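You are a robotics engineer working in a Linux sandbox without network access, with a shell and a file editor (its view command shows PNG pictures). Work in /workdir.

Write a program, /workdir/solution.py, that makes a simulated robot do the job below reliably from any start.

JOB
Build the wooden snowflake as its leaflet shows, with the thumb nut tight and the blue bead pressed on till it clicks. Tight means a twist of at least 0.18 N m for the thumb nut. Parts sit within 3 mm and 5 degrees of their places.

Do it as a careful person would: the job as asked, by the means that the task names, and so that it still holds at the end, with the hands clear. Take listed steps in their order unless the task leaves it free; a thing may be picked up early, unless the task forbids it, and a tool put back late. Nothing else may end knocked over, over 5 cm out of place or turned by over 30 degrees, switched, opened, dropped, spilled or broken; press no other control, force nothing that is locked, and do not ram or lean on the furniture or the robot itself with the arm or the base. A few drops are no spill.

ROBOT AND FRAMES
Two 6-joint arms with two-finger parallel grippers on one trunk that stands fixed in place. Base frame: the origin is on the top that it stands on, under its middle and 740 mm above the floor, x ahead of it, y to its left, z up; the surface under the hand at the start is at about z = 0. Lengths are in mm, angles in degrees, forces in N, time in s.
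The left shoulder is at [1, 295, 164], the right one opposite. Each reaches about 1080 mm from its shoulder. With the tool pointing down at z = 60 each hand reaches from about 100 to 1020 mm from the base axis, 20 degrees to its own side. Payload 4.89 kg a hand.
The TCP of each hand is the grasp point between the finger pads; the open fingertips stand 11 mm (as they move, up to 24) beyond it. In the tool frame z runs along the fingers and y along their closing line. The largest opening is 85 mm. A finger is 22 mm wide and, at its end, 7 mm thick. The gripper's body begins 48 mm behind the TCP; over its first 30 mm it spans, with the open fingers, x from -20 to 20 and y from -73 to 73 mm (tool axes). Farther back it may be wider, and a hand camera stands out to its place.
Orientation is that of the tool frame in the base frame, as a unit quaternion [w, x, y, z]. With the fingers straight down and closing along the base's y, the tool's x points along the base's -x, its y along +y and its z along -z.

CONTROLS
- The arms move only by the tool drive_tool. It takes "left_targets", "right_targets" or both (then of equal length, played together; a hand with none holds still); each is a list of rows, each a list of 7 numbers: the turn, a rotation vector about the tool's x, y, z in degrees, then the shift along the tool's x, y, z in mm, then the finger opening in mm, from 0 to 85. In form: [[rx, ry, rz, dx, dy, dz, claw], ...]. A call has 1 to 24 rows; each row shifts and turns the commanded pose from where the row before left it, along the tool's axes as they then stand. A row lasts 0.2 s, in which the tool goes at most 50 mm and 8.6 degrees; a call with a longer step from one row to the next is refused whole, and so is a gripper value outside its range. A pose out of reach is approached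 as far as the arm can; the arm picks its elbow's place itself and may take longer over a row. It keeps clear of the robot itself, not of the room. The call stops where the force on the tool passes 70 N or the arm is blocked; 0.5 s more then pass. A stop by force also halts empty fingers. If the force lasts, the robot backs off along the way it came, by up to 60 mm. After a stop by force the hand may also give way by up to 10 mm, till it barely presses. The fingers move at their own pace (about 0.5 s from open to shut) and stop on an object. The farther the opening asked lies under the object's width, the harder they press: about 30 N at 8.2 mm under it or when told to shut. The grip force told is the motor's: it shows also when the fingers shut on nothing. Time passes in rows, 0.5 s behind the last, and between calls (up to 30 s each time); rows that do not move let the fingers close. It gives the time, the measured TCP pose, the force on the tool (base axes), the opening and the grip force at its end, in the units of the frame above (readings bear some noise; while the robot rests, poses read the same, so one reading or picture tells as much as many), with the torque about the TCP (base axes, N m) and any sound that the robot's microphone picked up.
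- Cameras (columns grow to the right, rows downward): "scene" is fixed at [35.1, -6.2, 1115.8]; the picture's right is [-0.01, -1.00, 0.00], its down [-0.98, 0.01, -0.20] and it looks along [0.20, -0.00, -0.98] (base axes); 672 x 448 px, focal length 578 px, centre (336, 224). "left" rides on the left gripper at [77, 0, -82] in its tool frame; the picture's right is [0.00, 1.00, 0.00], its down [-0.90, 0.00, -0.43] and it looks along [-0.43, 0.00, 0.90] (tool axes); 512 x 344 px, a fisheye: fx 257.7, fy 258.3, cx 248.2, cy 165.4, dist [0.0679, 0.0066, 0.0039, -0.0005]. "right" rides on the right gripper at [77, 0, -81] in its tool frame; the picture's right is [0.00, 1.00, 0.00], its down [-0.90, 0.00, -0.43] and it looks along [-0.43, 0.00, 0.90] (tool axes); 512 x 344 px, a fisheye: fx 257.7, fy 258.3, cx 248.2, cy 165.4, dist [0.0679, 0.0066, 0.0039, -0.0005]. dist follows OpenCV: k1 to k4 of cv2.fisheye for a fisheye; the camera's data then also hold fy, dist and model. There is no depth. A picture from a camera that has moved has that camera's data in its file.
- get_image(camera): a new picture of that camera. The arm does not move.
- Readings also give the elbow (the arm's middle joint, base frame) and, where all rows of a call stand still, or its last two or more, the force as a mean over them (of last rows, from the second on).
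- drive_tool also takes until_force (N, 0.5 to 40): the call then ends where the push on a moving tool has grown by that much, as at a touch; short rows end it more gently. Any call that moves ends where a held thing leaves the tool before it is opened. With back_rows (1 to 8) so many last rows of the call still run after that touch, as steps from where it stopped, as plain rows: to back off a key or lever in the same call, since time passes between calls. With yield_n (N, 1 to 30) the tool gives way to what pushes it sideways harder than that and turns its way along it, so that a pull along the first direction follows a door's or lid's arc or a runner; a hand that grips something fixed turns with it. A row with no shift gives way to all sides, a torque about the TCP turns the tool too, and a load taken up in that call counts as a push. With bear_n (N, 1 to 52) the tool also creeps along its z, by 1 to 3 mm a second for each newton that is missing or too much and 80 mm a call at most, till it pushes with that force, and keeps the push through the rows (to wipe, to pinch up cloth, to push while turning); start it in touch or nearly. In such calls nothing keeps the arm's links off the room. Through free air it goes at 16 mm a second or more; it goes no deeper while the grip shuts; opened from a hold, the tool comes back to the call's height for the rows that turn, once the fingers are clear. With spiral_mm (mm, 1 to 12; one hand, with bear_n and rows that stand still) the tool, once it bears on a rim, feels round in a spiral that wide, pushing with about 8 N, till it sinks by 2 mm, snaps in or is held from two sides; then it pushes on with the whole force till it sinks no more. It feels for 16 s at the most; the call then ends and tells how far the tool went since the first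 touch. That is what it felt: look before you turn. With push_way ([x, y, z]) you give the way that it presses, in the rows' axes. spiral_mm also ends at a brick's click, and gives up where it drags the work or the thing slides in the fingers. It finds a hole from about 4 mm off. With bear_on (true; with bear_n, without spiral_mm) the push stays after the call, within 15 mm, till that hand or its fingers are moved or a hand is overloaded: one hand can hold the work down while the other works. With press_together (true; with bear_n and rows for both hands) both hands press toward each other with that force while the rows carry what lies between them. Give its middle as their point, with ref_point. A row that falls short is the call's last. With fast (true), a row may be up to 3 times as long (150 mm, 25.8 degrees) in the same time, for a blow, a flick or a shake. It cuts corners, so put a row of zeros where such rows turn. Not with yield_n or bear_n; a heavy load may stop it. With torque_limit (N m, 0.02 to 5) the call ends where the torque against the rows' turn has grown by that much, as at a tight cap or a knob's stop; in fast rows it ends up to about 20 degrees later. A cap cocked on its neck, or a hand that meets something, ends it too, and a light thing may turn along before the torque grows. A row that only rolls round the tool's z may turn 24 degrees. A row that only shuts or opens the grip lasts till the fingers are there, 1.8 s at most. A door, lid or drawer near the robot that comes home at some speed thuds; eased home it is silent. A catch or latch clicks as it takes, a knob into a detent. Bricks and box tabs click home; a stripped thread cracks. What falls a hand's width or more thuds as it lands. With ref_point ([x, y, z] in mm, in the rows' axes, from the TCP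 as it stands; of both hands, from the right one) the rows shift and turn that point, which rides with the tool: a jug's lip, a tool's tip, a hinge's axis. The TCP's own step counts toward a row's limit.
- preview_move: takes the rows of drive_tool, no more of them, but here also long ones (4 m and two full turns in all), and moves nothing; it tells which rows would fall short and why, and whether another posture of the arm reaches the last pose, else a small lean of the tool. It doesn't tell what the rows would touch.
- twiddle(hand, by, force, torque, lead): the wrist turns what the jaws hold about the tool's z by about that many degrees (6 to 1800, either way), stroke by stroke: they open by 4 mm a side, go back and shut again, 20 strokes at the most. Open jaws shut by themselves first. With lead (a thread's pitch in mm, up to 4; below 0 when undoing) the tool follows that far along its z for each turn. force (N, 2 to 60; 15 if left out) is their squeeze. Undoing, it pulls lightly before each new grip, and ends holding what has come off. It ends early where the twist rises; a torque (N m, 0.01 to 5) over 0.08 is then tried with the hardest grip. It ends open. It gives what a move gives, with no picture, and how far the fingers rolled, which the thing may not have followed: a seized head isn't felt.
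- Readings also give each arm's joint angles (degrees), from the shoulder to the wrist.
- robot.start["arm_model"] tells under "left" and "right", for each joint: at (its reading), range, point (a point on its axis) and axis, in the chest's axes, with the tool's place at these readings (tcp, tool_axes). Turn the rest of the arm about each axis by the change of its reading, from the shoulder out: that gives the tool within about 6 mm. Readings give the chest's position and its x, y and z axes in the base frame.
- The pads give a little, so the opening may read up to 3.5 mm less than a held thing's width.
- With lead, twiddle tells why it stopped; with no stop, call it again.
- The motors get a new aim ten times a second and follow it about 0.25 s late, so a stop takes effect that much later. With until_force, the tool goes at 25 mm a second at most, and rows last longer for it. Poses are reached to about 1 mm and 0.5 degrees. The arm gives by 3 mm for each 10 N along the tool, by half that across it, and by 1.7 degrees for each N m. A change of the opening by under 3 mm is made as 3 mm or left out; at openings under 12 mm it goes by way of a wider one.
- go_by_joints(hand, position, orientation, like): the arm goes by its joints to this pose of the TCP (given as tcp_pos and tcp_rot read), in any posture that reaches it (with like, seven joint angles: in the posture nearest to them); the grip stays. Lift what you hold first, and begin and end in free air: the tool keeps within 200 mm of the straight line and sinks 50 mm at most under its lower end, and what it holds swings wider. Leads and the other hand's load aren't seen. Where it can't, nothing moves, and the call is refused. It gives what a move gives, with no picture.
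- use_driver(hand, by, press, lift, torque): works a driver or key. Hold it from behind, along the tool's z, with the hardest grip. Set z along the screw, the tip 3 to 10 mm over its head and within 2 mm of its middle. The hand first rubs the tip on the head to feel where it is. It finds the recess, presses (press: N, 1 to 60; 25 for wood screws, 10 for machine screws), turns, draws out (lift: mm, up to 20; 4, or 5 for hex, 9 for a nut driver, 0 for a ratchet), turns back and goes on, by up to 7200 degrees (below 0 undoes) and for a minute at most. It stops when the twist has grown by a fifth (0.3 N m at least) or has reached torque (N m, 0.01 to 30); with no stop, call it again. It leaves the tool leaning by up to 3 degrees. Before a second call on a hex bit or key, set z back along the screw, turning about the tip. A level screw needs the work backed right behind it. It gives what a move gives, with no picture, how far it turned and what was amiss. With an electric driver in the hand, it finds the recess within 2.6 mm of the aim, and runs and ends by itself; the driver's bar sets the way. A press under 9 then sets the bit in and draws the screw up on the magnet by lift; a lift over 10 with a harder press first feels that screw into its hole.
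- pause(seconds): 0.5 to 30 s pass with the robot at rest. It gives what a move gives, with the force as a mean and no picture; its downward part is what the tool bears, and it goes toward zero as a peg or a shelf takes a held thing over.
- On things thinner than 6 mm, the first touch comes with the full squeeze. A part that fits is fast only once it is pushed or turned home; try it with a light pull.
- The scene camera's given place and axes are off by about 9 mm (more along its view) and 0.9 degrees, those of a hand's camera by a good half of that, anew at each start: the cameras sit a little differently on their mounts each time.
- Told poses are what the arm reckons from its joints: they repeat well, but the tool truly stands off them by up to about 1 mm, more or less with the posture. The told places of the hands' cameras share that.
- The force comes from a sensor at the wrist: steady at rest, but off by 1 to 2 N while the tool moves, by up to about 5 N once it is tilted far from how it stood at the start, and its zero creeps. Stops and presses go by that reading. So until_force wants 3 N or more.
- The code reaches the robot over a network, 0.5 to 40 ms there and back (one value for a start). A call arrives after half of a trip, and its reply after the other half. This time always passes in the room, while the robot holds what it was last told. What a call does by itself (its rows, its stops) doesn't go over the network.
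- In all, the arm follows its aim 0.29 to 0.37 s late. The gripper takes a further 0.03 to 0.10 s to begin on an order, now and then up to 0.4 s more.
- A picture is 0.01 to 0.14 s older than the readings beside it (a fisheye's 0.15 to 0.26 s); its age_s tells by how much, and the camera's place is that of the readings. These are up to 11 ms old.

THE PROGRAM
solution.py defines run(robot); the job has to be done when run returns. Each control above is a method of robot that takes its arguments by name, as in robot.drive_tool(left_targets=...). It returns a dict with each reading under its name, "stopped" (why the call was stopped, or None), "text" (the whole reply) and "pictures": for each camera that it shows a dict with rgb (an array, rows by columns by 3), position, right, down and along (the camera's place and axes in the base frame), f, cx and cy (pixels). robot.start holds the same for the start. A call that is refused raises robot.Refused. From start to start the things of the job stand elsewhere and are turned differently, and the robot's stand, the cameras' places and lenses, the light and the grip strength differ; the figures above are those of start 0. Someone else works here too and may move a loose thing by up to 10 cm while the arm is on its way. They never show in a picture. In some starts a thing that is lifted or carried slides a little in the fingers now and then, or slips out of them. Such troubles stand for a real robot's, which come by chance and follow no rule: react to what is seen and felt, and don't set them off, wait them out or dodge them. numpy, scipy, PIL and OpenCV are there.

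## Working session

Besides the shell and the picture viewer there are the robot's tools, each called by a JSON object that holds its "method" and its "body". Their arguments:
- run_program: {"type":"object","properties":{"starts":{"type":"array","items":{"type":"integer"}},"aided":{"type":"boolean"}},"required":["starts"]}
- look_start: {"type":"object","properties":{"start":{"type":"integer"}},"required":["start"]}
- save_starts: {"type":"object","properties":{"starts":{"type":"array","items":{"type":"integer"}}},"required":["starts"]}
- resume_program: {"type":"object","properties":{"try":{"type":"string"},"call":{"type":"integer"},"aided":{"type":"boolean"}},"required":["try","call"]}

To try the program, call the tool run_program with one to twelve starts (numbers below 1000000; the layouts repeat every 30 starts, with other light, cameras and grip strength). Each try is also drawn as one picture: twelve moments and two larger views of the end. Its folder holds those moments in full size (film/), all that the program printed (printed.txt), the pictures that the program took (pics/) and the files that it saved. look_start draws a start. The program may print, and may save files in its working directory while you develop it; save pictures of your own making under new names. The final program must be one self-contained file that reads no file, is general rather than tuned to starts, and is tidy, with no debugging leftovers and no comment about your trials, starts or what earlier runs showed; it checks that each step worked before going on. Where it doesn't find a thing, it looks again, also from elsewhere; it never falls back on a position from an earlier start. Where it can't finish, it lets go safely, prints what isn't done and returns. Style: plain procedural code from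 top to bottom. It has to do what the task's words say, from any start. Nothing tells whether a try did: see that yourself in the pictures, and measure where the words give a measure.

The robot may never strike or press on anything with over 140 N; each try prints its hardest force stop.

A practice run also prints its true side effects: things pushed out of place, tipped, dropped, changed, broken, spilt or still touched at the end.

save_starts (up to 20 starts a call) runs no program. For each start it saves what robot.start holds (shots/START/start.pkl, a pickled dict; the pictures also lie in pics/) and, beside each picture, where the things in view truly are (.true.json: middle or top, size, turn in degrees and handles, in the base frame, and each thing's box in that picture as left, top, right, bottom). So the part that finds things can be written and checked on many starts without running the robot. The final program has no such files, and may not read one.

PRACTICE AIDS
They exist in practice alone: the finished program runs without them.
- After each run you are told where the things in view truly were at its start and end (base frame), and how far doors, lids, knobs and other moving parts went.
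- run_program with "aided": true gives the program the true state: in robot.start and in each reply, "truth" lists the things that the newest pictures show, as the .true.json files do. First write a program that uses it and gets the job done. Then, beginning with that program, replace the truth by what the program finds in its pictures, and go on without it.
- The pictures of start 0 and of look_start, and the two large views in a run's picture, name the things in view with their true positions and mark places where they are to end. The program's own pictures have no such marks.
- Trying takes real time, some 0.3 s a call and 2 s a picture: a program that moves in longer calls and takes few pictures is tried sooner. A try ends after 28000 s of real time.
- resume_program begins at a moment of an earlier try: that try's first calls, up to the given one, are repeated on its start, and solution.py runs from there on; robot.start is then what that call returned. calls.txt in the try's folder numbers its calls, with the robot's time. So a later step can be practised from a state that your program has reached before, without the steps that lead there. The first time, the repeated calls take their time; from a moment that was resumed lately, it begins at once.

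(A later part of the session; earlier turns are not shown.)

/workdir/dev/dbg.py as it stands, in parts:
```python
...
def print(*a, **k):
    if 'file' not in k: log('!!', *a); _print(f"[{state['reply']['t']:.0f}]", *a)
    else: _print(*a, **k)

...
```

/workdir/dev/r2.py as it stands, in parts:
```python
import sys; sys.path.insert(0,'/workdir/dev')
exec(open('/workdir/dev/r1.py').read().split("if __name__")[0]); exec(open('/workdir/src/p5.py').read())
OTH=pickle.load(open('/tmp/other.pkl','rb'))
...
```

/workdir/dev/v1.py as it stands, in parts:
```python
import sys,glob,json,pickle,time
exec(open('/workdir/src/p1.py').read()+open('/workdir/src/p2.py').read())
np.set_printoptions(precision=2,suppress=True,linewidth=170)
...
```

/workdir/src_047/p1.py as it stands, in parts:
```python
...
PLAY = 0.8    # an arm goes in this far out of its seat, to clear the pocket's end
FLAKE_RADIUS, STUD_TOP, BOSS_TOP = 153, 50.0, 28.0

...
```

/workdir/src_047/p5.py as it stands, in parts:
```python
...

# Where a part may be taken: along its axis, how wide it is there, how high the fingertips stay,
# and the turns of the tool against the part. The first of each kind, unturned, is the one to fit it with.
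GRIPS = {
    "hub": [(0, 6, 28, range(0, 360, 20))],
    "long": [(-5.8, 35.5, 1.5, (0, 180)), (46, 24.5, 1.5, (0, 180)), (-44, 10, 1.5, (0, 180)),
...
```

```bash
cd /workdir && grep -h -B3 'slipped' runs/0[234]*/log.txt | grep -E 'took|slipped|left the tool' | cut -c1-150 | tail -90; echo; for k in long short cover nut bead hub; do echo $k $(cat runs/0[234]*/log.txt | grep -c "took [a-z]* $k"); done
```

```text
[422] !! fit_arm: the part slipped out
[806] took right short [ 325.08 -370.     66.54] cost 60 w 19.6 23.6 [30.   -0.07 26.7 ]
[808]   drive right [ 253.1 -271.9   56.3] [-0.3 -0.1 -0.4] ['stopped in row 5 (right hand): the held thing left the tool; the commanded pose is now t
[808] !! fit_arm: the part slipped out
[685] took left short [ 191.39 -446.7   129.64] cost 450 w 15.7 21.6 [-3.72 -5.75 32.8 ]
[692]   drive left [ 356.4 -276.3   62.5] [ 0.  -0.2 -0.2] ['stopped in row 3 (left hand): the held thing left the tool; the commanded pose is now the
[692] !! fit_arm: the part slipped out
[720] took right short [ 346.47 -306.45   25.42] cost 0 w 19.6 23.6 [30.34  0.15 26.2 ]
[721]   drive right [ 274.8 -225.7   56.2] [-0.1  0.7  0.3] ['stopped in row 6 (right hand): the held thing left the tool; the commanded pose is now t
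[721] !! fit_arm: the part slipped out
[335]   drive left [374.8 330.8  55.1] [ 0.4  0.  -0.7] ['stopped in row 3 (left hand): the held thing left the tool; the commanded pose is now the me
[335] !! fit_arm: the long part slipped out
[189] took right long [221.6  -51.02  61.85] cost 0 w 35.6 32.3 [-6.02 -0.09 24.1 ]
[191]   drive right [242.4  59.5  53.9] [ 0.  -0.5  0.8] ['stopped in row 6 (right hand): the held thing left the tool; the commanded pose is now the 
[191] !! fit_arm: the part slipped out
[470] !! fit_arm: the short part slipped out
[553] took left short [ 373.52 -284.27  240.62] cost 0 w 19.6 26.2 [30.7  -0.01 26.8 ]
[555]   drive left [ 311.8 -184.2   56.5] [ 0.1 -0.2  0. ] ['stopped in row 6 (left hand): the held thing left the tool; the commanded pose is now the
[555] !! fit_arm: the part slipped out
[700]   drive right [ 585.5 -380.4   55.9] [ 0.6  0.9 -0.3] ['stopped in row 2 (right hand): the held thing left the tool; the commanded pose is now t
[700] !! fit_arm: the short part slipped out
[877]   drive left [ 428.1 -121.1   55.9] [ 0.3 -0.6 -0.3] ['stopped in row 3 (left hand): the held thing left the tool; the commanded pose is now the
[877] !! fit_arm: the short part slipped out
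[126] took left long [444.16 190.9  246.63] cost 0 w 35.6 28.4 [-6.17 -0.14 25.2 ]
[128]   drive left [482.7 368.4  56.4] [-0.2  0.  -0.3] ['stopped in row 8 (left hand): the held thing left the tool; the commanded pose is now the me
[128] !! fit_arm: the part slipped out
[697] took right short [ 345.6  -314.96  -83.25] cost 0 w 19.6 29.7 [29.92  0.03 26.3 ]
[699]   drive right [ 382.9 -249.1   56.6] [-0.3 -0.4  0.3] ['stopped in row 7 (right hand): the held thing left the tool; the commanded pose is now t
[699] !! fit_arm: the part slipped out
[697] took right short [ 344.89 -330.78  -83.14] cost 0 w 19.6 28.8 [29.66  0.   25.7 ]
[699]   drive right [ 398.2 -274.9   55.5] [-0.5 -0.4  0.3] ['stopped in row 7 (right hand): the held thing left the tool; the commanded pose is now t
[699] !! fit_arm: the part slipped out
[97]   drive right [423.6 -70.8  54.4] [ 0.1 -0.5 -0.3] ['stopped in row 3 (right hand): the held thing left the tool; the commanded pose is now the m
[97] !! fit_arm: the long part slipped out
[159] took right short [ 304.01 -114.95  228.69] cost 0 w 19.6 25.3 [29.8  -0.02 26.3 ]
[175] !! fit_arm: the hub part slipped out
[299]   drive left [240.4 157.1  54.7] [-0.1 -0.7 -0.6] ['stopped in row 3 (left hand): the held thing left the tool; the commanded pose is now the me
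[299] !! fit_arm: the long part slipped out
[788] took right short [ 335.85 -301.14    2.37] cost 40 w 15.6 23.5 [ 0.06  0.1  25.7 ]
[805] !! fit_arm: the short part slipped out
[250]   drive right [278.5 -89.2  56.8] [-1.5 -0.2 -0.2] ['stopped in row 3 (right hand): the held thing left the tool; the commanded pose is now the 
[250] !! fit_arm: the short part slipped out
[336] took right long [170.38 105.44  80.76] cost 0 w 35.6 28.1 [-5.66  0.01 24.6 ]
[338]   drive right [256.5 125.7  54.5] [-0.3  0.1 -0.4] ['stopped in row 7 (right hand): the held thing left the tool; the commanded pose is now the 
[338] !! fit_arm: the part slipped out
[370] took right long [175.22 134.5   55.37] cost 0 w 35.6 27.8 [-5.48  0.   25.4 ]
[372]   drive right [249.1 129.9  54.6] [-0.6 -0.1 -0.5] ['stopped in row 9 (right hand): the held thing left the tool; the commanded pose is now the 
[372] !! fit_arm: the part slipped out
[697] took right short [ 519.56 -458.81  135.  ] cost 60 w 19.6 27.8 [33.68 -0.09 28.4 ]
[700]   drive right [ 426.4 -251.6   57.3] [-0.4 -0.6 -2.2] ['stopped in row 9 (right hand): the held thing left the tool; the commanded pose is now t
[700] !! fit_arm: the part slipped out
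[719] took right short [ 425.78 -277.25   98.56] cost 0 w 19.6 25.5 [29.51 -0.14 26.1 ]
[720]   drive right [ 497.5 -185.7   55.4] [ 0.  -0.5  0.4] ['stopped in row 6 (right hand): the held thing left the tool; the commanded pose is now t
[720] !! fit_arm: the part slipped out
[259]   drive left [531.  472.3  55.2] [-0.2  0.9 -0.4] ['stopped in row 3 (left hand): the held thing left the tool; the commanded pose is now the me
[259] !! fit_arm: the long part slipped out
[381] took left long [395.78 395.21  49.67] cost 0 w 35.5 35.4 [-5.83  0.13 24.9 ]
[383]   drive left [428.8 276.1  54.9] [ 0.3  1.3 -0.2] ['stopped in row 6 (left hand): the held thing left the tool; the commanded pose is now the me
[383] !! fit_arm: the part slipped out
[616] took right short [ 201.71 -419.37  268.54] cost 380 w 74.8 31.6 [-0.01  6.12 20.1 ]
[620]   drive right [ 326.6 -346.9   50.2] [-1.4  1.4  1. ] ['stopped in row 15 (right hand): the held thing left the tool; the commanded pose is now 
[620] !! fit_arm: the part slipped out
[695] took right short [ 245.45 -291.24  194.57] cost 100 w 15.6 30.9 [-4.02 -0.08 28.5 ]
[715] !! fit_arm: the short part slipped out
[607]   drive left [170.8 -74.5  56.2] [-0.6  0.2  0.3] ['stopped in row 3 (left hand): the held thing left the tool; the commanded pose is now the me
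[607] !! fit_arm: the short part slipped out
[737] took right short [ 217.67 -187.87  346.18] cost 0 w 19.7 33.8 [30.53 -0.09 25.8 ]
[739]   drive right [211.2 -80.2  55.4] [-0.7  0.  -0.2] ['stopped in row 8 (right hand): the held thing left the tool; the commanded pose is now the 
[739] !! fit_arm: the part slipped out
[758] took right short [ 199.93 -127.11  351.06] cost 0 w 19.7 35.1 [30.5  -0.05 25.7 ]
[762]   drive right [191.8  -8.   55.2] [-0.4  0.   0.2] ['stopped in row 14 (right hand): the held thing left the tool; the commanded pose is now the
[762] !! fit_arm: the part slipped out
[384]   drive right [296.6 267.6  57.9] [-1.5  1.5  1.1] ['stopped in row 3 (right hand): the held thing left the tool; the commanded pose is now the 
[384] !! fit_arm: the long part slipped out
[571]   drive left [ 227.7 -365.8   58.2] [ 1.5 -0.3 -1.3] ['stopped in row 3 (left hand): the held thing left the tool; the commanded pose is now the
[571] !! fit_arm: the short part slipped out
[184] took left short [ 395.95 -216.27   20.39] cost 0 w 19.5 28.0 [29.98  0.   26.4 ]
[187]   drive left [ 465.1 -236.7   58.2] [ 0.  -0.5 -0.2] ['stopped in row 12 (left hand): the held thing left the tool; the commanded pose is now th
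[187] !! fit_arm: the part slipped out
[585] took right short [ 299.82 -254.85  -61.18] cost 0 w 19.8 31.7 [29.97 -0.07 26.5 ]
[587]   drive right [ 295.  -180.9   56. ] [ 0.4 -0.8 -0.7] ['stopped in row 5 (right hand): the held thing left the tool; the commanded pose is now t
[587] !! fit_arm: the part slipped out
[657] took right short [ 574.04 -408.47  304.49] cost 40 w 15.7 29.1 [ 0.47 -0.   25.5 ]
[659]   drive right [ 548.9 -404.    55.5] [-0.1  0.4 -0.3] ['stopped in row 7 (right hand): the held thing left the tool; the commanded pose is now t
[659] !! fit_arm: the part slipped out
[680] took right short [ 560.39 -422.71  337.68] cost 60 w 19.7 31.4 [26.36  0.09 28.9 ]
[682]   drive right [ 605.2 -376.5   59.1] [-0.3 -1.3  0.7] ['stopped in row 12 (right hand): the held thing left the tool; the commanded pose is now 
[682] !! fit_arm: the part slipped out
[194]   drive left [407.4  57.7  81.9] [-0.9 -0.4 -0.1] ['stopped in row 3 (left hand): the held thing left the tool; the commanded pose is now the me
[194] !! fit_arm: the hub part slipped out

long 753
short 757
cover 68
nut 71
bead 100
hub 36
```

```bash
cd /workdir && grep -H -E '!! thread_on' runs/0*/log.txt | cut -c1-150 | grep -v 'runs/04[0-3]' | tail -70; grep -H -E 'took [a-z]* (cover|nut|bead)' runs/0[234]*/log.txt | awk '{print $4}' | sort | uniq -c; grep -c -H 'slipped' runs/04[47]*/log.txt runs/03[5-9]*/log.txt
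```

```text
runs/019_start11/log.txt:[697] !! thread_on: the nut has shifted in the fingers
runs/025_start10/log.txt:[789] !! thread_on: the cover has shifted in the fingers
runs/025_start18/log.txt:[743] !! thread_on: the cover part slipped out
runs/025_start7/log.txt:[1034] !! thread_on: the bead has shifted in the fingers
runs/044_start47/log.txt:[822] !! thread_on: the cover does not go over the stud
runs/044_start48/log.txt:[1225] !! thread_on: the hub is not where it was
runs/044_start49/log.txt:[745] !! thread_on: the cover has shifted in the fingers
runs/044_start50/log.txt:[768] !! thread_on: the cover has shifted in the fingers
runs/047_start83/log.txt:[1084] !! thread_on: no bead part can be reached
runs/047_start83/log.txt:[1088] !! thread_on: no bead part can be reached
runs/047_start83/log.txt:[1088] !! thread_on: no bead part can be reached
runs/047_start83/log.txt:[1088] !! thread_on: no bead part can be reached
runs/047_start86/log.txt:[751] !! thread_on: the cover has shifted in the fingers
runs/047_start92/log.txt:[982] !! thread_on: the fingers missed the bead part
    100 bead
     68 cover
     71 nut
runs/044_start42/log.txt:0
runs/044_start43/log.txt:4
runs/044_start44/log.txt:1
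runs/044_start45/log.txt:2
runs/044_start46/log.txt:2
runs/044_start47/log.txt:0
runs/044_start48/log.txt:0
runs/044_start49/log.txt:0
runs/044_start50/log.txt:2
runs/044_start51/log.txt:0
runs/044_start52/log.txt:0
runs/044_start71/log.txt:2
runs/047_start83/log.txt:0
runs/047_start84/log.txt:0
runs/047_start85/log.txt:0
runs/047_start86/log.txt:2
runs/047_start87/log.txt:1
runs/047_start88/log.txt:1
runs/047_start89/log.txt:2
runs/047_start90/log.txt:0
runs/047_start91/log.txt:0
runs/047_start92/log.txt:0
runs/047_start93/log.txt:0
runs/047_start94/log.txt:1
runs/035_start8/log.txt:2
runs/036_start27/log.txt:0
runs/036_start28/log.txt:0
runs/036_start29/log.txt:0
runs/036_start30/log.txt:0
runs/036_start31/log.txt:0
runs/036_start32/log.txt:0
runs/036_start33/log.txt:1
runs/036_start34/log.txt:0
runs/036_start35/log.txt:5
runs/036_start36/log.txt:1
runs/036_start38/log.txt:0
runs/036_start41/log.txt:1
runs/037_start41/log.txt:1
runs/038_start41/log.txt:0
runs/039_start33/log.txt:0
```

```bash
cd /workdir && python - <<'E'
import re
p='src/p1.py'; s=open(p).read()
s=s.replace("FLAKE_RADIUS, STUD_TOP, BOSS_TOP = 153, 50.0, 28.0","FLAKE_RADIUS, STUD_TOP = 153, 50.0"); open(p,'w').write(s)
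p='src/p5.py'; s=open(p).read()
s=s.replace("range(0, 360, 20)","ALL_ROUND")
s=s.replace("""# Where a part may be taken:""","""ALL_ROUND = range(0, 360, 10)

# Where a part may be taken:""")
open(p,'w').write(s)
E
sed -n 1,22p src/p5.py; ./mk.sh; awk 'length>120{print FILENAME": "FNR}' solution.py; python -m pyflakes solution.py 2>&1 | head; python - <<'E'
import ast,re
s=open('/workdir/solution.py').read()
t=ast.parse(s)
names=[n.name for n in t.body if isinstance(n,(ast.FunctionDef,ast.ClassDef))]
for n in t.body:
    if isinstance(n,ast.Assign):
        for x in n.targets:
            names+=[y.id for y in ast.walk(x) if isinstance(y,ast.Name)]
print([n for n in names if len(re.findall(r'\b'+n+r'\b',s))<2])
keys=set(re.findall(r'state\["([a-z ]+)"\]',s)); print(sorted(keys))
print(re.findall(r'view\["([a-z ]+)"\] =',s))
E
./mk.sh dev/dbg.py; python dev/smoke.py
```

```text
# ---------------------------------------------------------------- choosing grips and places

ALL_ROUND = range(0, 360, 10)

# Where a part may be taken: along its axis, how wide it is there, how high the fingertips stay,
# and the turns of the tool against the part. The first of each kind, unturned, is the one to fit it with.
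GRIPS = {
    "hub": [(0, 6, 28, ALL_ROUND)],
    "long": [(-5.8, 35.5, 1.5, (0, 180)), (46, 24.5, 1.5, (0, 180)), (-44, 10, 1.5, (0, 180)),
             (47, 24.5, 1.5, (25, 155, 205, 335))],
    "short": [(30, 19.5, 2.0, (0, 180)), (0, 15.6, 1.5, (0, 180)), (-28, 9, 1.5, (0, 180)),
              (0, 74.7, 1.5, (90, 270)), (30, 19.5, 1.5, (25, 155, 205, 335))],
    "cover": [(0, 34, 6.0, ALL_ROUND)],
    "nut": [(0, 27.5, 2.5, ALL_ROUND)],
    "bead": [(0, 18, 1.5, ALL_ROUND)],
    "lying bead": [(-2, 18, 1.5, (0, 180))],
}
LEANS = (0, -15, 15, -30, 30, 40, 50)    # of the wrist away from the camera's side
SQUEEZE = 9.0
HOVER = 30.0    # how far outside its pocket an arm is held to be measured


python3.13: No module named pyflakes
['run']
['aim', 'astray', 'bare', 'camera', 'caution', 'clicked', 'colour', 'explained', 'filled', 'first views', 'held', 'knocks', 'leeway', 'looks', 'loose', 'lost', 'mat', 'mount', 'parking', 'random', 'remote', 'reply', 'robot', 'rolled', 'room', 'seen', 'site', 'slack turns', 'snags', 'snug', 'things', 'tries', 'views', 'wanted', 'width']
['position', 'axes', 'clear', 'mat', 'sure mat', 'wood', 'blue', 'light', 'other', 'solid', 'lines']
undefined set()
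unused {'run', 'restore', '_truth'}
reached first move
```

{"method": "run_program", "body": {"starts": [95,96,97,98,99,100,101,102,103,104,105,106]}}

```text
start 95: the program ran to its end; ended at 1061 s after 665 calls; force stops 0; side effects: none; picture: runs/049_start95/film.png
truly, at the start (base frame, mm): snowflake hub middle [409.0, 119.0, 25.0], turned -83.0 degrees; long snowflake arm middle [222.0, -51.0, 6.0], turned 62.0 degrees; short snowflake arm middle [336.0, -14.0, 6.0], turned -156.0 degrees; long snowflake arm middle [250.0, 234.0, 6.0], turned -173.0 degrees; short snowflake arm middle [485.0, -35.0, 6.0], turned 24.0 degrees; long snowflake arm middle [193.0, 324.0, 6.0], turned -31.0 degrees; short snowflake arm middle [373.0, -284.0, 6.0], turned -120.0 degrees; long snowflake arm middle [298.0, 448.0, 6.0], turned -12.0 degrees; short snowflake arm middle [275.0, -284.0, 6.0], turned -42.0 degrees; long snowflake arm middle [333.0, 310.0, 6.0], turned 166.0 degrees; short snowflake arm middle [34.0, -160.0, 6.0], turned -77.0 degrees; long snowflake arm middle [155.0, 70.0, 6.0], turned 176.0 degrees; short snowflake arm middle [322.0, -386.0, 6.0], turned 164.0 degrees; long snowflake arm middle [488.0, 353.0, 6.0], turned -174.0 degrees; short snowflake arm middle [603.0, -406.0, 6.0], turned 125.0 degrees; long snowflake arm middle [543.0, 437.0, 6.0], turned 8.0 degrees
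truly, at the end (base frame, mm): snowflake hub middle [378.0, 125.0, 25.0], turned -87.0 degrees; long snowflake arm middle [371.0, 218.0, 6.0], turned 95.0 degrees; short snowflake arm middle [352.0, 46.0, 6.0], turned -107.0 degrees; long snowflake arm middle [439.0, 196.0, 6.0], turned 50.0 degrees; short snowflake arm middle [451.0, 161.0, 6.0], turned 29.0 degrees; long snowflake arm middle [385.0, 31.0, 6.0], turned -85.0 degrees; short snowflake arm middle [304.0, 87.0, 6.0], turned -152.0 degrees; long snowflake arm middle [449.0, 63.0, 6.0], turned -40.0 degrees; short snowflake arm middle [456.0, 99.0, 6.0], turned -17.0 degrees; long snowflake arm middle [307.0, 186.0, 6.0], turned 140.0 degrees; short snowflake arm middle [341.0, 198.0, 6.0], turned 118.0 degrees; long snowflake arm middle [284.0, 118.0, 6.0], turned -175.0 degrees; short snowflake arm middle [300.0, 150.0, 6.0], turned 163.0 degrees; long snowflake arm middle [471.0, 131.0, 6.0], turned 5.0 degrees; short snowflake arm middle [403.0, 202.0, 6.0], turned 74.0 degrees; long snowflake arm middle [317.0, 53.0, 6.0], turned -129.0 degrees
[1011] thread_on: the bead has shifted in the fingers
[1056] The snowflake is built.

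start 96: the program ran to its end; ended at 1201 s after 812 calls; force stops 0; side effects: none; picture: runs/049_start96/film.png
truly, at the start (base frame, mm): snowflake hub middle [430.0, 19.0, 25.0], turned -29.0 degrees; long snowflake arm middle [253.0, 235.0, 6.0], turned 0.0 degrees; short snowflake arm middle [289.0, -9.0, 6.0], turned -94.0 degrees; long snowflake arm middle [212.0, 307.0, 6.0], turned 179.0 degrees; short snowflake arm middle [183.0, -207.0, 6.0], turned 143.0 degrees; long snowflake arm middle [200.0, 374.0, 6.0], turned -8.0 degrees; short snowflake arm middle [331.0, -167.0, 6.0], turned 57.0 degrees; long snowflake arm middle [184.0, 100.0, 6.0], turned -92.0 degrees; short snowflake arm middle [405.0, -315.0, 6.0], turned 28.0 degrees; long snowflake arm middle [356.0, 196.0, 6.0], turned 99.0 degrees; short snowflake arm middle [425.0, -176.0, 6.0], turned 170.0 degrees; long snowflake arm middle [557.0, 332.0, 6.0], turned -152.0 degrees; short snowflake arm middle [271.0, -283.0, 6.0], turned 30.0 degrees; long snowflake arm middle [445.0, 191.0, 6.0], turned -113.0 degrees; short snowflake arm middle [576.0, -298.0, 6.0], turned 124.0 degrees; long snowflake arm middle [380.0, 413.0, 6.0], turned 107.0 degrees
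truly, at the end (base frame, mm): snowflake hub middle [380.0, 48.0, 25.0], turned -32.0 degrees; long snowflake arm middle [472.0, 68.0, 6.0], turned 12.0 degrees; short snowflake arm middle [314.0, -1.0, 6.0], turned -143.0 degrees; long snowflake arm middle [460.0, -2.0, 6.0], turned -31.0 degrees; short snowflake arm middle [428.0, -19.0, 6.0], turned -53.0 degrees; long snowflake arm middle [402.0, -44.0, 6.0], turned -76.0 degrees; short snowflake arm middle [332.0, 114.0, 6.0], turned 127.0 degrees; long snowflake arm middle [332.0, -32.0, 6.0], turned -120.0 degrees; short snowflake arm middle [461.0, 35.0, 6.0], turned -8.0 degrees; long snowflake arm middle [359.0, 139.0, 6.0], turned 104.0 degrees; short snowflake arm middle [298.0, 61.0, 6.0], turned 172.0 degrees; long snowflake arm middle [288.0, 26.0, 6.0], turned -166.0 degrees; short snowflake arm middle [448.0, 96.0, 6.0], turned 36.0 degrees; long snowflake arm middle [430.0, 127.0, 6.0], turned 59.0 degrees; short snowflake arm middle [393.0, 128.0, 6.0], turned 82.0 degrees; long snowflake arm middle [300.0, 97.0, 6.0], turned 149.0 degrees
[189] fit_arm: the fingers missed the long part
[1196] The snowflake is built.

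start 97: the program ran to its end; ended at 1110 s after 689 calls; force stops 0; side effects: none; picture: runs/049_start97/film.png
truly, at the start (base frame, mm): snowflake hub middle [200.0, -46.0, 25.0], turned -66.0 degrees; long snowflake arm middle [218.0, 237.0, 6.0], turned -159.0 degrees; short snowflake arm middle [446.0, -144.0, 6.0], turned -29.0 degrees; long snowflake arm middle [321.0, 102.0, 6.0], turned 7.0 degrees; short snowflake arm middle [235.0, -181.0, 6.0], turned 166.0 degrees; long snowflake arm middle [285.0, 312.0, 6.0], turned 1.0 degrees; short snowflake arm middle [360.0, -160.0, 6.0], turned -86.0 degrees; long snowflake arm middle [230.0, 406.0, 6.0], turned 13.0 degrees; short snowflake arm middle [308.0, -349.0, 6.0], turned -160.0 degrees; long snowflake arm middle [469.0, 149.0, 6.0], turned 4.0 degrees; short snowflake arm middle [461.0, -533.0, 6.0], turned -63.0 degrees; long snowflake arm middle [390.0, -51.0, 6.0], turned 174.0 degrees; short snowflake arm middle [276.0, -460.0, 6.0], turned -82.0 degrees; long snowflake arm middle [425.0, 239.0, 6.0], turned -40.0 degrees; short snowflake arm middle [297.0, -279.0, 6.0], turned 156.0 degrees; long snowflake arm middle [537.0, 387.0, 6.0], turned -17.0 degrees
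truly, at the end (base frame, mm): snowflake hub middle [276.0, 24.0, 25.0], turned -68.0 degrees; long snowflake arm middle [240.0, -62.0, 6.0], turned -112.0 degrees; short snowflake arm middle [334.0, -33.0, 6.0], turned -44.0 degrees; long snowflake arm middle [241.0, 112.0, 6.0], turned 113.0 degrees; short snowflake arm middle [218.0, 83.0, 6.0], turned 136.0 degrees; long snowflake arm middle [189.0, -11.0, 6.0], turned -157.0 degrees; short snowflake arm middle [219.0, -33.0, 6.0], turned -134.0 degrees; long snowflake arm middle [189.0, 61.0, 6.0], turned 158.0 degrees; short snowflake arm middle [335.0, 82.0, 6.0], turned 46.0 degrees; long snowflake arm middle [363.0, 61.0, 6.0], turned 23.0 degrees; short snowflake arm middle [359.0, 24.0, 6.0], turned 1.0 degrees; long snowflake arm middle [313.0, 111.0, 6.0], turned 68.0 degrees; short snowflake arm middle [276.0, -57.0, 6.0], turned -89.0 degrees; long snowflake arm middle [363.0, -12.0, 6.0], turned -22.0 degrees; short snowflake arm middle [193.0, 25.0, 6.0], turned -179.0 degrees; long snowflake arm middle [312.0, -62.0, 6.0], turned -67.0 degrees
[399] fit_arm: no long part can be reached
[1105] The snowflake is built.

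start 98: the program ran to its end; ended at 1265 s after 847 calls; force stops 0; side effects: none; picture: runs/049_start98/film.png
truly, at the start (base frame, mm): snowflake hub middle [236.0, -54.0, 25.0], turned 93.0 degrees; long snowflake arm middle [316.0, 158.0, 6.0], turned 136.0 degrees; short snowflake arm middle [340.0, -309.0, 6.0], turned 104.0 degrees; long snowflake arm middle [210.0, 277.0, 6.0], turned -11.0 degrees; short snowflake arm middle [430.0, -243.0, 6.0], turned 69.0 degrees; long snowflake arm middle [265.0, 353.0, 6.0], turned 6.0 degrees; short snowflake arm middle [557.0, -476.0, 6.0], turned -97.0 degrees; long snowflake arm middle [201.0, 455.0, 6.0], turned -162.0 degrees; short snowflake arm middle [270.0, -180.0, 6.0], turned -43.0 degrees; long snowflake arm middle [540.0, 301.0, 6.0], turned 179.0 degrees; short snowflake arm middle [191.0, -446.0, 6.0], turned 128.0 degrees; long snowflake arm middle [454.0, 181.0, 6.0], turned -177.0 degrees; short snowflake arm middle [492.0, -142.0, 6.0], turned 94.0 degrees; long snowflake arm middle [434.0, 356.0, 6.0], turned 1.0 degrees; short snowflake arm middle [470.0, -430.0, 6.0], turned 103.0 degrees; long snowflake arm middle [589.0, 399.0, 6.0], turned 142.0 degrees
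truly, at the end (base frame, mm): snowflake hub middle [254.0, -29.0, 25.0], turned 89.0 degrees; long snowflake arm middle [188.0, 37.0, 6.0], turned 135.0 degrees; short snowflake arm middle [223.0, 46.0, 6.0], turned 113.0 degrees; long snowflake arm middle [320.0, -96.0, 6.0], turned -45.0 degrees; short snowflake arm middle [329.0, 2.0, 6.0], turned 23.0 degrees; long snowflake arm middle [348.0, -30.0, 6.0], turned 0.0 degrees; short snowflake arm middle [330.0, -61.0, 6.0], turned -22.0 degrees; long snowflake arm middle [253.0, -123.0, 6.0], turned -90.0 degrees; short snowflake arm middle [285.0, -105.0, 6.0], turned -67.0 degrees; long snowflake arm middle [254.0, 64.0, 6.0], turned 91.0 degrees; short snowflake arm middle [178.0, 2.0, 6.0], turned 159.0 degrees; long snowflake arm middle [160.0, -29.0, 6.0], turned -180.0 degrees; short snowflake arm middle [285.0, 46.0, 6.0], turned 69.0 degrees; long snowflake arm middle [321.0, 37.0, 6.0], turned 45.0 degrees; short snowflake arm middle [177.0, -61.0, 6.0], turned -156.0 degrees; long snowflake arm middle [187.0, -96.0, 6.0], turned -134.0 degrees
[125] fit_arm: the hub part slipped out
[256] fit_arm: the part slipped out
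[378] fit_arm: no long part can be reached
[383] fit_arm: no long part can be reached
[456] fit_arm: the short part slipped out
[520] fit_arm: the short part slipped out
[632] fit_arm: the fingers missed the short part
[749] fit_arm: no short part can be reached
[754] fit_arm: no short part can be reached
[770] fit_arm: no room for this grip on the short part
[832] fit_arm: the short part slipped out
[1194] press_bead: the bead has not clicked
[1261] The snowflake is built.

start 99: the program ran to its end; ended at 1196 s after 747 calls; force stops 0; side effects: none; picture: runs/049_start99/film.png
truly, at the start (base frame, mm): snowflake hub middle [338.0, -102.0, 25.0], turned -163.0 degrees; long snowflake arm middle [250.0, 152.0, 6.0], turned 3.0 degrees; short snowflake arm middle [207.0, 39.0, 6.0], turned 122.0 degrees; long snowflake arm middle [437.0, 265.0, 6.0], turned -3.0 degrees; short snowflake arm middle [508.0, -376.0, 6.0], turned -44.0 degrees; long snowflake arm middle [252.0, 266.0, 6.0], turned 4.0 degrees; short snowflake arm middle [227.0, -427.0, 6.0], turned 137.0 degrees; long snowflake arm middle [117.0, 276.0, 6.0], turned 30.0 degrees; short snowflake arm middle [415.0, -372.0, 6.0], turned 156.0 degrees; long snowflake arm middle [460.0, 74.0, 6.0], turned -66.0 degrees; short snowflake arm middle [287.0, -226.0, 6.0], turned -179.0 degrees; long snowflake arm middle [416.0, 191.0, 6.0], turned 11.0 degrees; short snowflake arm middle [161.0, -106.0, 6.0], turned -171.0 degrees; long snowflake arm middle [581.0, 229.0, 6.0], turned -114.0 degrees; short snowflake arm middle [238.0, -566.0, 6.0], turned 169.0 degrees; long snowflake arm middle [400.0, 356.0, 6.0], turned 14.0 degrees
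truly, at the end (base frame, mm): snowflake hub middle [340.0, -103.0, 25.0], turned -167.0 degrees; long snowflake arm middle [420.0, -151.0, 6.0], turned -30.0 degrees; short snowflake arm middle [258.0, -91.0, 6.0], turned 173.0 degrees; long snowflake arm middle [388.0, -22.0, 6.0], turned 60.0 degrees; short snowflake arm middle [389.0, -168.0, 6.0], turned -52.0 degrees; long snowflake arm middle [249.0, -126.0, 6.0], turned -165.0 degrees; short snowflake arm middle [421.0, -115.0, 6.0], turned -7.0 degrees; long snowflake arm middle [317.0, -12.0, 6.0], turned 105.0 degrees; short snowflake arm middle [351.0, -22.0, 6.0], turned 84.0 degrees; long snowflake arm middle [363.0, -193.0, 6.0], turned -74.0 degrees; short snowflake arm middle [406.0, -53.0, 6.0], turned 38.0 degrees; long snowflake arm middle [432.0, -80.0, 6.0], turned 15.0 degrees; short snowflake arm middle [291.0, -37.0, 6.0], turned 128.0 degrees; long snowflake arm middle [292.0, -183.0, 6.0], turned -120.0 degrees; short snowflake arm middle [328.0, -184.0, 6.0], turned -97.0 degrees; long snowflake arm middle [259.0, -55.0, 6.0], turned 150.0 degrees
[266] fit_arm: the part slipped out
[307] fit_arm: the left hand was stopped: out of reach
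[357] fit_arm: the arm did not drop into its pocket
[461] fit_arm: the part slipped out
[536] fit_arm: the arm has shifted in the fingers
[772] fit_arm: the part slipped out
[1192] The snowflake is built.

start 100: the program ran to its end; ended at 1210 s after 772 calls; force stops 0; side effects: none; picture: runs/049_start100/film.png
truly, at the start (base frame, mm): snowflake hub middle [427.0, -397.0, 25.0], turned -14.0 degrees; long snowflake arm middle [95.0, -227.0, 6.0], turned -141.0 degrees; short snowflake arm middle [236.0, -646.0, 6.0], turned 48.0 degrees; long snowflake arm middle [218.0, -441.0, 6.0], turned -66.0 degrees; short snowflake arm middle [481.0, -503.0, 6.0], turned -6.0 degrees; long snowflake arm middle [67.0, -115.0, 6.0], turned -2.0 degrees; short snowflake arm middle [158.0, -816.0, 6.0], turned -15.0 degrees; long snowflake arm middle [237.0, 6.0, 6.0], turned -40.0 degrees; short snowflake arm middle [225.0, -753.0, 6.0], turned 28.0 degrees; long snowflake arm middle [452.0, -230.0, 6.0], turned 126.0 degrees; short snowflake arm middle [448.0, -828.0, 6.0], turned 150.0 degrees; long snowflake arm middle [256.0, -237.0, 6.0], turned -2.0 degrees; short snowflake arm middle [304.0, -329.0, 6.0], turned 95.0 degrees; long snowflake arm middle [574.0, -71.0, 6.0], turned -64.0 degrees; short snowflake arm middle [329.0, -688.0, 6.0], turned 34.0 degrees; long snowflake arm middle [415.0, -98.0, 6.0], turned -49.0 degrees
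truly, at the end (base frame, mm): snowflake hub middle [378.0, -75.0, 25.0], turned -18.0 degrees; long snowflake arm middle [288.0, -46.0, 6.0], turned 162.0 degrees; short snowflake arm middle [316.0, -22.0, 6.0], turned 141.0 degrees; long snowflake arm middle [294.0, -118.0, 6.0], turned -152.0 degrees; short snowflake arm middle [441.0, -126.0, 6.0], turned -38.0 degrees; long snowflake arm middle [407.0, 16.0, 6.0], turned 73.0 degrees; short snowflake arm middle [371.0, 8.0, 6.0], turned 95.0 degrees; long snowflake arm middle [350.0, -164.0, 6.0], turned -107.0 degrees; short snowflake arm middle [431.0, -11.0, 6.0], turned 51.0 degrees; long snowflake arm middle [335.0, 9.0, 6.0], turned 117.0 degrees; short snowflake arm middle [326.0, -137.0, 6.0], turned -129.0 degrees; long snowflake arm middle [467.0, -102.0, 6.0], turned -16.0 degrees; short snowflake arm middle [296.0, -82.0, 6.0], turned -175.0 degrees; long snowflake arm middle [422.0, -157.0, 6.0], turned -61.0 degrees; short snowflake arm middle [459.0, -67.0, 6.0], turned 7.0 degrees; long snowflake arm middle [461.0, -30.0, 6.0], turned 29.0 degrees
[129] fit_arm: the part slipped out
[673] fit_arm: the arm has shifted in the fingers
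[802] thread_on: the nut has shifted in the fingers
[1204] The snowflake is built.

start 101: the program ran to its end; ended at 1128 s after 700 calls; force stops 0; side effects: none; picture: runs/049_start101/film.png
truly, at the start (base frame, mm): snowflake hub middle [250.0, -90.0, 25.0], turned -43.0 degrees; long snowflake arm middle [311.0, 62.0, 6.0], turned -152.0 degrees; short snowflake arm middle [376.0, -363.0, 6.0], turned -137.0 degrees; long snowflake arm middle [212.0, 212.0, 6.0], turned 14.0 degrees; short snowflake arm middle [259.0, -535.0, 6.0], turned -28.0 degrees; long snowflake arm middle [177.0, 322.0, 6.0], turned 165.0 degrees; short snowflake arm middle [436.0, -489.0, 6.0], turned 163.0 degrees; long snowflake arm middle [455.0, 93.0, 6.0], turned 144.0 degrees; short snowflake arm middle [245.0, -292.0, 6.0], turned -165.0 degrees; long snowflake arm middle [429.0, -60.0, 6.0], turned 171.0 degrees; short snowflake arm middle [433.0, -592.0, 6.0], turned 62.0 degrees; long snowflake arm middle [438.0, 187.0, 6.0], turned -9.0 degrees; short snowflake arm middle [592.0, -390.0, 6.0], turned 67.0 degrees; long snowflake arm middle [505.0, 266.0, 6.0], turned 11.0 degrees; short snowflake arm middle [297.0, -228.0, 6.0], turned -12.0 degrees; long snowflake arm middle [633.0, 351.0, 6.0], turned 162.0 degrees
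truly, at the end (base frame, mm): snowflake hub middle [250.0, -90.0, 25.0], turned -46.0 degrees; long snowflake arm middle [183.0, -23.0, 6.0], turned 136.0 degrees; short snowflake arm middle [219.0, -165.0, 6.0], turned -111.0 degrees; long snowflake arm middle [250.0, -184.0, 6.0], turned -89.0 degrees; short snowflake arm middle [281.0, -15.0, 6.0], turned 69.0 degrees; long snowflake arm middle [183.0, -156.0, 6.0], turned -134.0 degrees; short snowflake arm middle [281.0, -165.0, 6.0], turned -66.0 degrees; long snowflake arm middle [250.0, 4.0, 6.0], turned 91.0 degrees; short snowflake arm middle [219.0, -14.0, 6.0], turned 114.0 degrees; long snowflake arm middle [316.0, -24.0, 6.0], turned 46.0 degrees; short snowflake arm middle [174.0, -58.0, 6.0], turned 159.0 degrees; long snowflake arm middle [344.0, -90.0, 6.0], turned 1.0 degrees; short snowflake arm middle [326.0, -59.0, 6.0], turned 24.0 degrees; long snowflake arm middle [316.0, -156.0, 6.0], turned -44.0 degrees; short snowflake arm middle [174.0, -121.0, 6.0], turned -156.0 degrees; long snowflake arm middle [155.0, -89.0, 6.0], turned -179.0 degrees
[642] fit_arm: the part slipped out
[664] fit_arm: the arm has shifted in the fingers
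[812] thread_on: the part slipped out
[1122] The snowflake is built.

start 102: the program ran to its end; ended at 1092 s after 705 calls; force stops 0; side effects: none; picture: runs/049_start102/film.png
truly, at the start (base frame, mm): snowflake hub middle [249.0, -87.0, 25.0], turned -89.0 degrees; long snowflake arm middle [307.0, 93.0, 6.0], turned -64.0 degrees; short snowflake arm middle [481.0, -382.0, 6.0], turned -2.0 degrees; long snowflake arm middle [279.0, 197.0, 6.0], turned -1.0 degrees; short snowflake arm middle [355.0, -544.0, 6.0], turned 63.0 degrees; long snowflake arm middle [109.0, 208.0, 6.0], turned -43.0 degrees; short snowflake arm middle [136.0, -261.0, 6.0], turned -45.0 degrees; long snowflake arm middle [131.0, 4.0, 6.0], turned 108.0 degrees; short snowflake arm middle [347.0, -246.0, 6.0], turned 132.0 degrees; long snowflake arm middle [462.0, 24.0, 6.0], turned 100.0 degrees; short snowflake arm middle [678.0, -392.0, 6.0], turned -103.0 degrees; long snowflake arm middle [583.0, 197.0, 6.0], turned -34.0 degrees; short snowflake arm middle [525.0, -543.0, 6.0], turned 93.0 degrees; long snowflake arm middle [414.0, 167.0, 6.0], turned -116.0 degrees; short snowflake arm middle [152.0, -522.0, 6.0], turned 158.0 degrees; long snowflake arm middle [403.0, 324.0, 6.0], turned 44.0 degrees
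truly, at the end (base frame, mm): snowflake hub middle [251.0, -49.0, 25.0], turned -92.0 degrees; long snowflake arm middle [319.0, 16.0, 6.0], turned 44.0 degrees; short snowflake arm middle [218.0, -123.0, 6.0], turned -112.0 degrees; long snowflake arm middle [183.0, -113.0, 6.0], turned -135.0 degrees; short snowflake arm middle [176.0, -15.0, 6.0], turned 158.0 degrees; long snowflake arm middle [157.0, -46.0, 6.0], turned 180.0 degrees; short snowflake arm middle [326.0, -82.0, 6.0], turned -22.0 degrees; long snowflake arm middle [186.0, 19.0, 6.0], turned 135.0 degrees; short snowflake arm middle [174.0, -78.0, 6.0], turned -157.0 degrees; long snowflake arm middle [253.0, 45.0, 6.0], turned 89.0 degrees; short snowflake arm middle [280.0, -125.0, 6.0], turned -67.0 degrees; long snowflake arm middle [315.0, -117.0, 6.0], turned -46.0 degrees; short snowflake arm middle [284.0, 26.0, 6.0], turned 68.0 degrees; long snowflake arm middle [248.0, -143.0, 6.0], turned -91.0 degrees; short snowflake arm middle [327.0, -19.0, 6.0], turned 23.0 degrees; long snowflake arm middle [344.0, -51.0, 6.0], turned 0.0 degrees
[300] fit_arm: the part slipped out
[508] fit_arm: the arm did not drop into its pocket
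[531] fit_arm: the arm has shifted in the fingers
[607] fit_arm: the part slipped out
[1086] The snowflake is built.

start 103: the program ran to its end; ended at 1336 s after 865 calls; force stops 0; side effects: none; picture: runs/049_start103/film.png
truly, at the start (base frame, mm): snowflake hub middle [463.0, -185.0, 25.0], turned -6.0 degrees; long snowflake arm middle [89.0, -148.0, 6.0], turned -71.0 degrees; short snowflake arm middle [336.0, -300.0, 6.0], turned 2.0 degrees; long snowflake arm middle [418.0, -70.0, 6.0], turned -175.0 degrees; short snowflake arm middle [192.0, -302.0, 6.0], turned -180.0 degrees; long snowflake arm middle [246.0, 158.0, 6.0], turned 8.0 degrees; short snowflake arm middle [613.0, -506.0, 6.0], turned 156.0 degrees; long snowflake arm middle [187.0, 238.0, 6.0], turned -9.0 degrees; short snowflake arm middle [399.0, -612.0, 6.0], turned -166.0 degrees; long snowflake arm middle [395.0, 196.0, 6.0], turned -77.0 degrees; short snowflake arm middle [425.0, -398.0, 6.0], turned 164.0 degrees; long snowflake arm middle [359.0, 40.0, 6.0], turned -124.0 degrees; short snowflake arm middle [283.0, -648.0, 6.0], turned 13.0 degrees; long snowflake arm middle [503.0, 123.0, 6.0], turned -152.0 degrees; short snowflake arm middle [193.0, -528.0, 6.0], turned 110.0 degrees; long snowflake arm middle [503.0, 258.0, 6.0], turned -89.0 degrees
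truly, at the end (base frame, mm): snowflake hub middle [377.0, -127.0, 25.0], turned -9.0 degrees; long snowflake arm middle [390.0, -33.0, 6.0], turned 83.0 degrees; short snowflake arm middle [419.0, -56.0, 6.0], turned 61.0 degrees; long snowflake arm middle [321.0, -51.0, 6.0], turned 128.0 degrees; short snowflake arm middle [356.0, -47.0, 6.0], turned 106.0 degrees; long snowflake arm middle [453.0, -70.0, 6.0], turned 37.0 degrees; short snowflake arm middle [397.0, -206.0, 6.0], turned -74.0 degrees; long snowflake arm middle [471.0, -140.0, 6.0], turned -8.0 degrees; short snowflake arm middle [448.0, -169.0, 6.0], turned -29.0 degrees; long snowflake arm middle [433.0, -202.0, 6.0], turned -52.0 degrees; short snowflake arm middle [335.0, -197.0, 6.0], turned -119.0 degrees; long snowflake arm middle [283.0, -113.0, 6.0], turned 173.0 degrees; short snowflake arm middle [297.0, -147.0, 6.0], turned -164.0 degrees; long snowflake arm middle [301.0, -183.0, 6.0], turned -143.0 degrees; short snowflake arm middle [457.0, -106.0, 6.0], turned 16.0 degrees; long snowflake arm middle [363.0, -220.0, 6.0], turned -98.0 degrees
[100] fit_arm: the fingers met something beside the long part
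[454] fit_arm: the arm has shifted in the fingers
[495] fit_arm: the part slipped out
[580] fit_arm: the part slipped out
[894] fit_arm: the part slipped out
[942] thread_on: the cover part slipped out
[1330] The snowflake is built.

start 104: the program ran to its end; ended at 1285 s after 815 calls; force stops 0; side effects: none; picture: runs/049_start104/film.png
truly, at the start (base frame, mm): snowflake hub middle [362.0, 25.0, 25.0], turned -91.0 degrees; long snowflake arm middle [523.0, 447.0, 6.0], turned 165.0 degrees; short snowflake arm middle [217.0, -186.0, 6.0], turned -14.0 degrees; long snowflake arm middle [180.0, 15.0, 6.0], turned -176.0 degrees; short snowflake arm middle [384.0, -249.0, 6.0], turned 0.0 degrees; long snowflake arm middle [99.0, 270.0, 6.0], turned 146.0 degrees; short snowflake arm middle [492.0, -301.0, 6.0], turned 90.0 degrees; long snowflake arm middle [297.0, 383.0, 6.0], turned 170.0 degrees; short snowflake arm middle [368.0, -326.0, 6.0], turned 171.0 degrees; long snowflake arm middle [560.0, 319.0, 6.0], turned -178.0 degrees; short snowflake arm middle [361.0, -433.0, 6.0], turned 78.0 degrees; long snowflake arm middle [479.0, 47.0, 6.0], turned -86.0 degrees; short snowflake arm middle [626.0, -439.0, 6.0], turned 86.0 degrees; long snowflake arm middle [358.0, 197.0, 6.0], turned 139.0 degrees; short snowflake arm middle [141.0, -70.0, 6.0], turned -10.0 degrees; long snowflake arm middle [477.0, 217.0, 6.0], turned 81.0 degrees
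truly, at the end (base frame, mm): snowflake hub middle [364.0, 22.0, 25.0], turned -94.0 degrees; long snowflake arm middle [370.0, 117.0, 6.0], turned 87.0 degrees; short snowflake arm middle [290.0, 58.0, 6.0], turned 154.0 degrees; long snowflake arm middle [359.0, -72.0, 6.0], turned -92.0 degrees; short snowflake arm middle [441.0, 49.0, 6.0], turned 21.0 degrees; long snowflake arm middle [426.0, -48.0, 6.0], turned -48.0 degrees; short snowflake arm middle [337.0, 100.0, 6.0], turned 110.0 degrees; long snowflake arm middle [458.0, 16.0, 6.0], turned -3.0 degrees; short snowflake arm middle [328.0, -52.0, 6.0], turned -115.0 degrees; long snowflake arm middle [271.0, 28.0, 6.0], turned 177.0 degrees; short snowflake arm middle [391.0, -55.0, 6.0], turned -69.0 degrees; long snowflake arm middle [293.0, -40.0, 6.0], turned -138.0 degrees; short snowflake arm middle [286.0, -5.0, 6.0], turned -160.0 degrees; long snowflake arm middle [301.0, 93.0, 6.0], turned 132.0 degrees; short snowflake arm middle [400.0, 96.0, 6.0], turned 66.0 degrees; long snowflake arm middle [434.0, 84.0, 6.0], turned 43.0 degrees
[218] fit_arm: the arm did not drop into its pocket
[261] fit_arm: the fingers missed the long part
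[304] fit_arm: the part slipped out
[379] fit_arm: the part slipped out
[633] fit_arm: the short part slipped out
[743] fit_arm: the left hand was stopped: out of reach
[859] fit_arm: the arm did not drop into its pocket
[1280] The snowflake is built.

start 105: the program ran to its end; ended at 1095 s after 706 calls; force stops 0; side effects: none; picture: runs/049_start105/film.png
truly, at the start (base frame, mm): snowflake hub middle [362.0, 53.0, 25.0], turned 4.0 degrees; long snowflake arm middle [109.0, 3.0, 6.0], turned 92.0 degrees; short snowflake arm middle [330.0, -354.0, 6.0], turned 17.0 degrees; long snowflake arm middle [253.0, 148.0, 6.0], turned -91.0 degrees; short snowflake arm middle [230.0, -20.0, 6.0], turned -177.0 degrees; long snowflake arm middle [256.0, 278.0, 6.0], turned -1.0 degrees; short snowflake arm middle [179.0, -142.0, 6.0], turned 166.0 degrees; long snowflake arm middle [283.0, 444.0, 6.0], turned -32.0 degrees; short snowflake arm middle [482.0, -148.0, 6.0], turned -180.0 degrees; long snowflake arm middle [464.0, 178.0, 6.0], turned 179.0 degrees; short snowflake arm middle [401.0, -96.0, 6.0], turned 77.0 degrees; long snowflake arm middle [452.0, 282.0, 6.0], turned 24.0 degrees; short snowflake arm middle [539.0, -422.0, 6.0], turned 166.0 degrees; long snowflake arm middle [437.0, 361.0, 6.0], turned 0.0 degrees; short snowflake arm middle [98.0, -213.0, 6.0], turned 2.0 degrees; long snowflake arm middle [519.0, 448.0, 6.0], turned -148.0 degrees
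truly, at the end (base frame, mm): snowflake hub middle [364.0, 51.0, 25.0], turned -1.0 degrees; long snowflake arm middle [298.0, 119.0, 6.0], turned 135.0 degrees; short snowflake arm middle [439.0, 19.0, 6.0], turned -22.0 degrees; long snowflake arm middle [297.0, -15.0, 6.0], turned -134.0 degrees; short snowflake arm middle [394.0, -24.0, 6.0], turned -67.0 degrees; long snowflake arm middle [365.0, 145.0, 6.0], turned 90.0 degrees; short snowflake arm middle [287.0, 21.0, 6.0], turned -157.0 degrees; long snowflake arm middle [429.0, -16.0, 6.0], turned -45.0 degrees; short snowflake arm middle [289.0, 84.0, 6.0], turned 158.0 degrees; long snowflake arm middle [269.0, 53.0, 6.0], turned 180.0 degrees; short snowflake arm middle [334.0, 127.0, 6.0], turned 113.0 degrees; long snowflake arm middle [431.0, 117.0, 6.0], turned 45.0 degrees; short snowflake arm middle [332.0, -23.0, 6.0], turned -112.0 degrees; long snowflake arm middle [458.0, 50.0, 6.0], turned 0.0 degrees; short snowflake arm middle [440.0, 82.0, 6.0], turned 23.0 degrees; long snowflake arm middle [363.0, -42.0, 6.0], turned -90.0 degrees
[1091] The snowflake is built.

start 106: the program ran to its end; ended at 1122 s after 726 calls; force stops 0; side effects: none; picture: runs/049_start106/film.png
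truly, at the start (base frame, mm): snowflake hub middle [343.0, -27.0, 25.0], turned -150.0 degrees; long snowflake arm middle [129.0, 94.0, 6.0], turned -137.0 degrees; short snowflake arm middle [190.0, -21.0, 6.0], turned 66.0 degrees; long snowflake arm middle [278.0, 156.0, 6.0], turned -83.0 degrees; short snowflake arm middle [484.0, -14.0, 6.0], turned 93.0 degrees; long snowflake arm middle [219.0, 293.0, 6.0], turned -156.0 degrees; short snowflake arm middle [370.0, -250.0, 6.0], turned -165.0 degrees; long snowflake arm middle [214.0, 434.0, 6.0], turned -170.0 degrees; short snowflake arm middle [477.0, -126.0, 6.0], turned -112.0 degrees; long snowflake arm middle [374.0, 162.0, 6.0], turned 134.0 degrees; short snowflake arm middle [121.0, -107.0, 6.0], turned -117.0 degrees; long snowflake arm middle [608.0, 374.0, 6.0], turned -112.0 degrees; short snowflake arm middle [314.0, -379.0, 6.0], turned 54.0 degrees; long snowflake arm middle [474.0, 187.0, 6.0], turned -78.0 degrees; short snowflake arm middle [519.0, -458.0, 6.0], turned 135.0 degrees; long snowflake arm middle [517.0, 380.0, 6.0], turned -97.0 degrees
truly, at the end (base frame, mm): snowflake hub middle [344.0, -28.0, 25.0], turned -153.0 degrees; long snowflake arm middle [316.0, -117.0, 6.0], turned -107.0 degrees; short snowflake arm middle [263.0, -35.0, 6.0], turned -174.0 degrees; long snowflake arm middle [260.0, -71.0, 6.0], turned -152.0 degrees; short snowflake arm middle [292.0, -90.0, 6.0], turned -129.0 degrees; long snowflake arm middle [301.0, 56.0, 6.0], turned 118.0 degrees; short snowflake arm middle [407.0, -80.0, 6.0], turned -38.0 degrees; long snowflake arm middle [428.0, 16.0, 6.0], turned 28.0 degrees; short snowflake arm middle [351.0, -109.0, 6.0], turned -84.0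 degrees; long snowflake arm middle [373.0, 62.0, 6.0], turned 73.0 degrees; short snowflake arm middle [426.0, -20.0, 6.0], turned 7.0 degrees; long snowflake arm middle [433.0, -56.0, 6.0], turned -17.0 degrees; short snowflake arm middle [337.0, 54.0, 6.0], turned 96.0 degrees; long snowflake arm middle [388.0, -111.0, 6.0], turned -61.0 degrees; short snowflake arm middle [397.0, 35.0, 6.0], turned 51.0 degrees; long snowflake arm middle [255.0, 0.0, 6.0], turned 163.0 degrees
[470] fit_arm: the part slipped out
[537] fit_arm: the arm has shifted in the fingers
[655] fit_arm: the short part slipped out
[1118] The snowflake is built.
```

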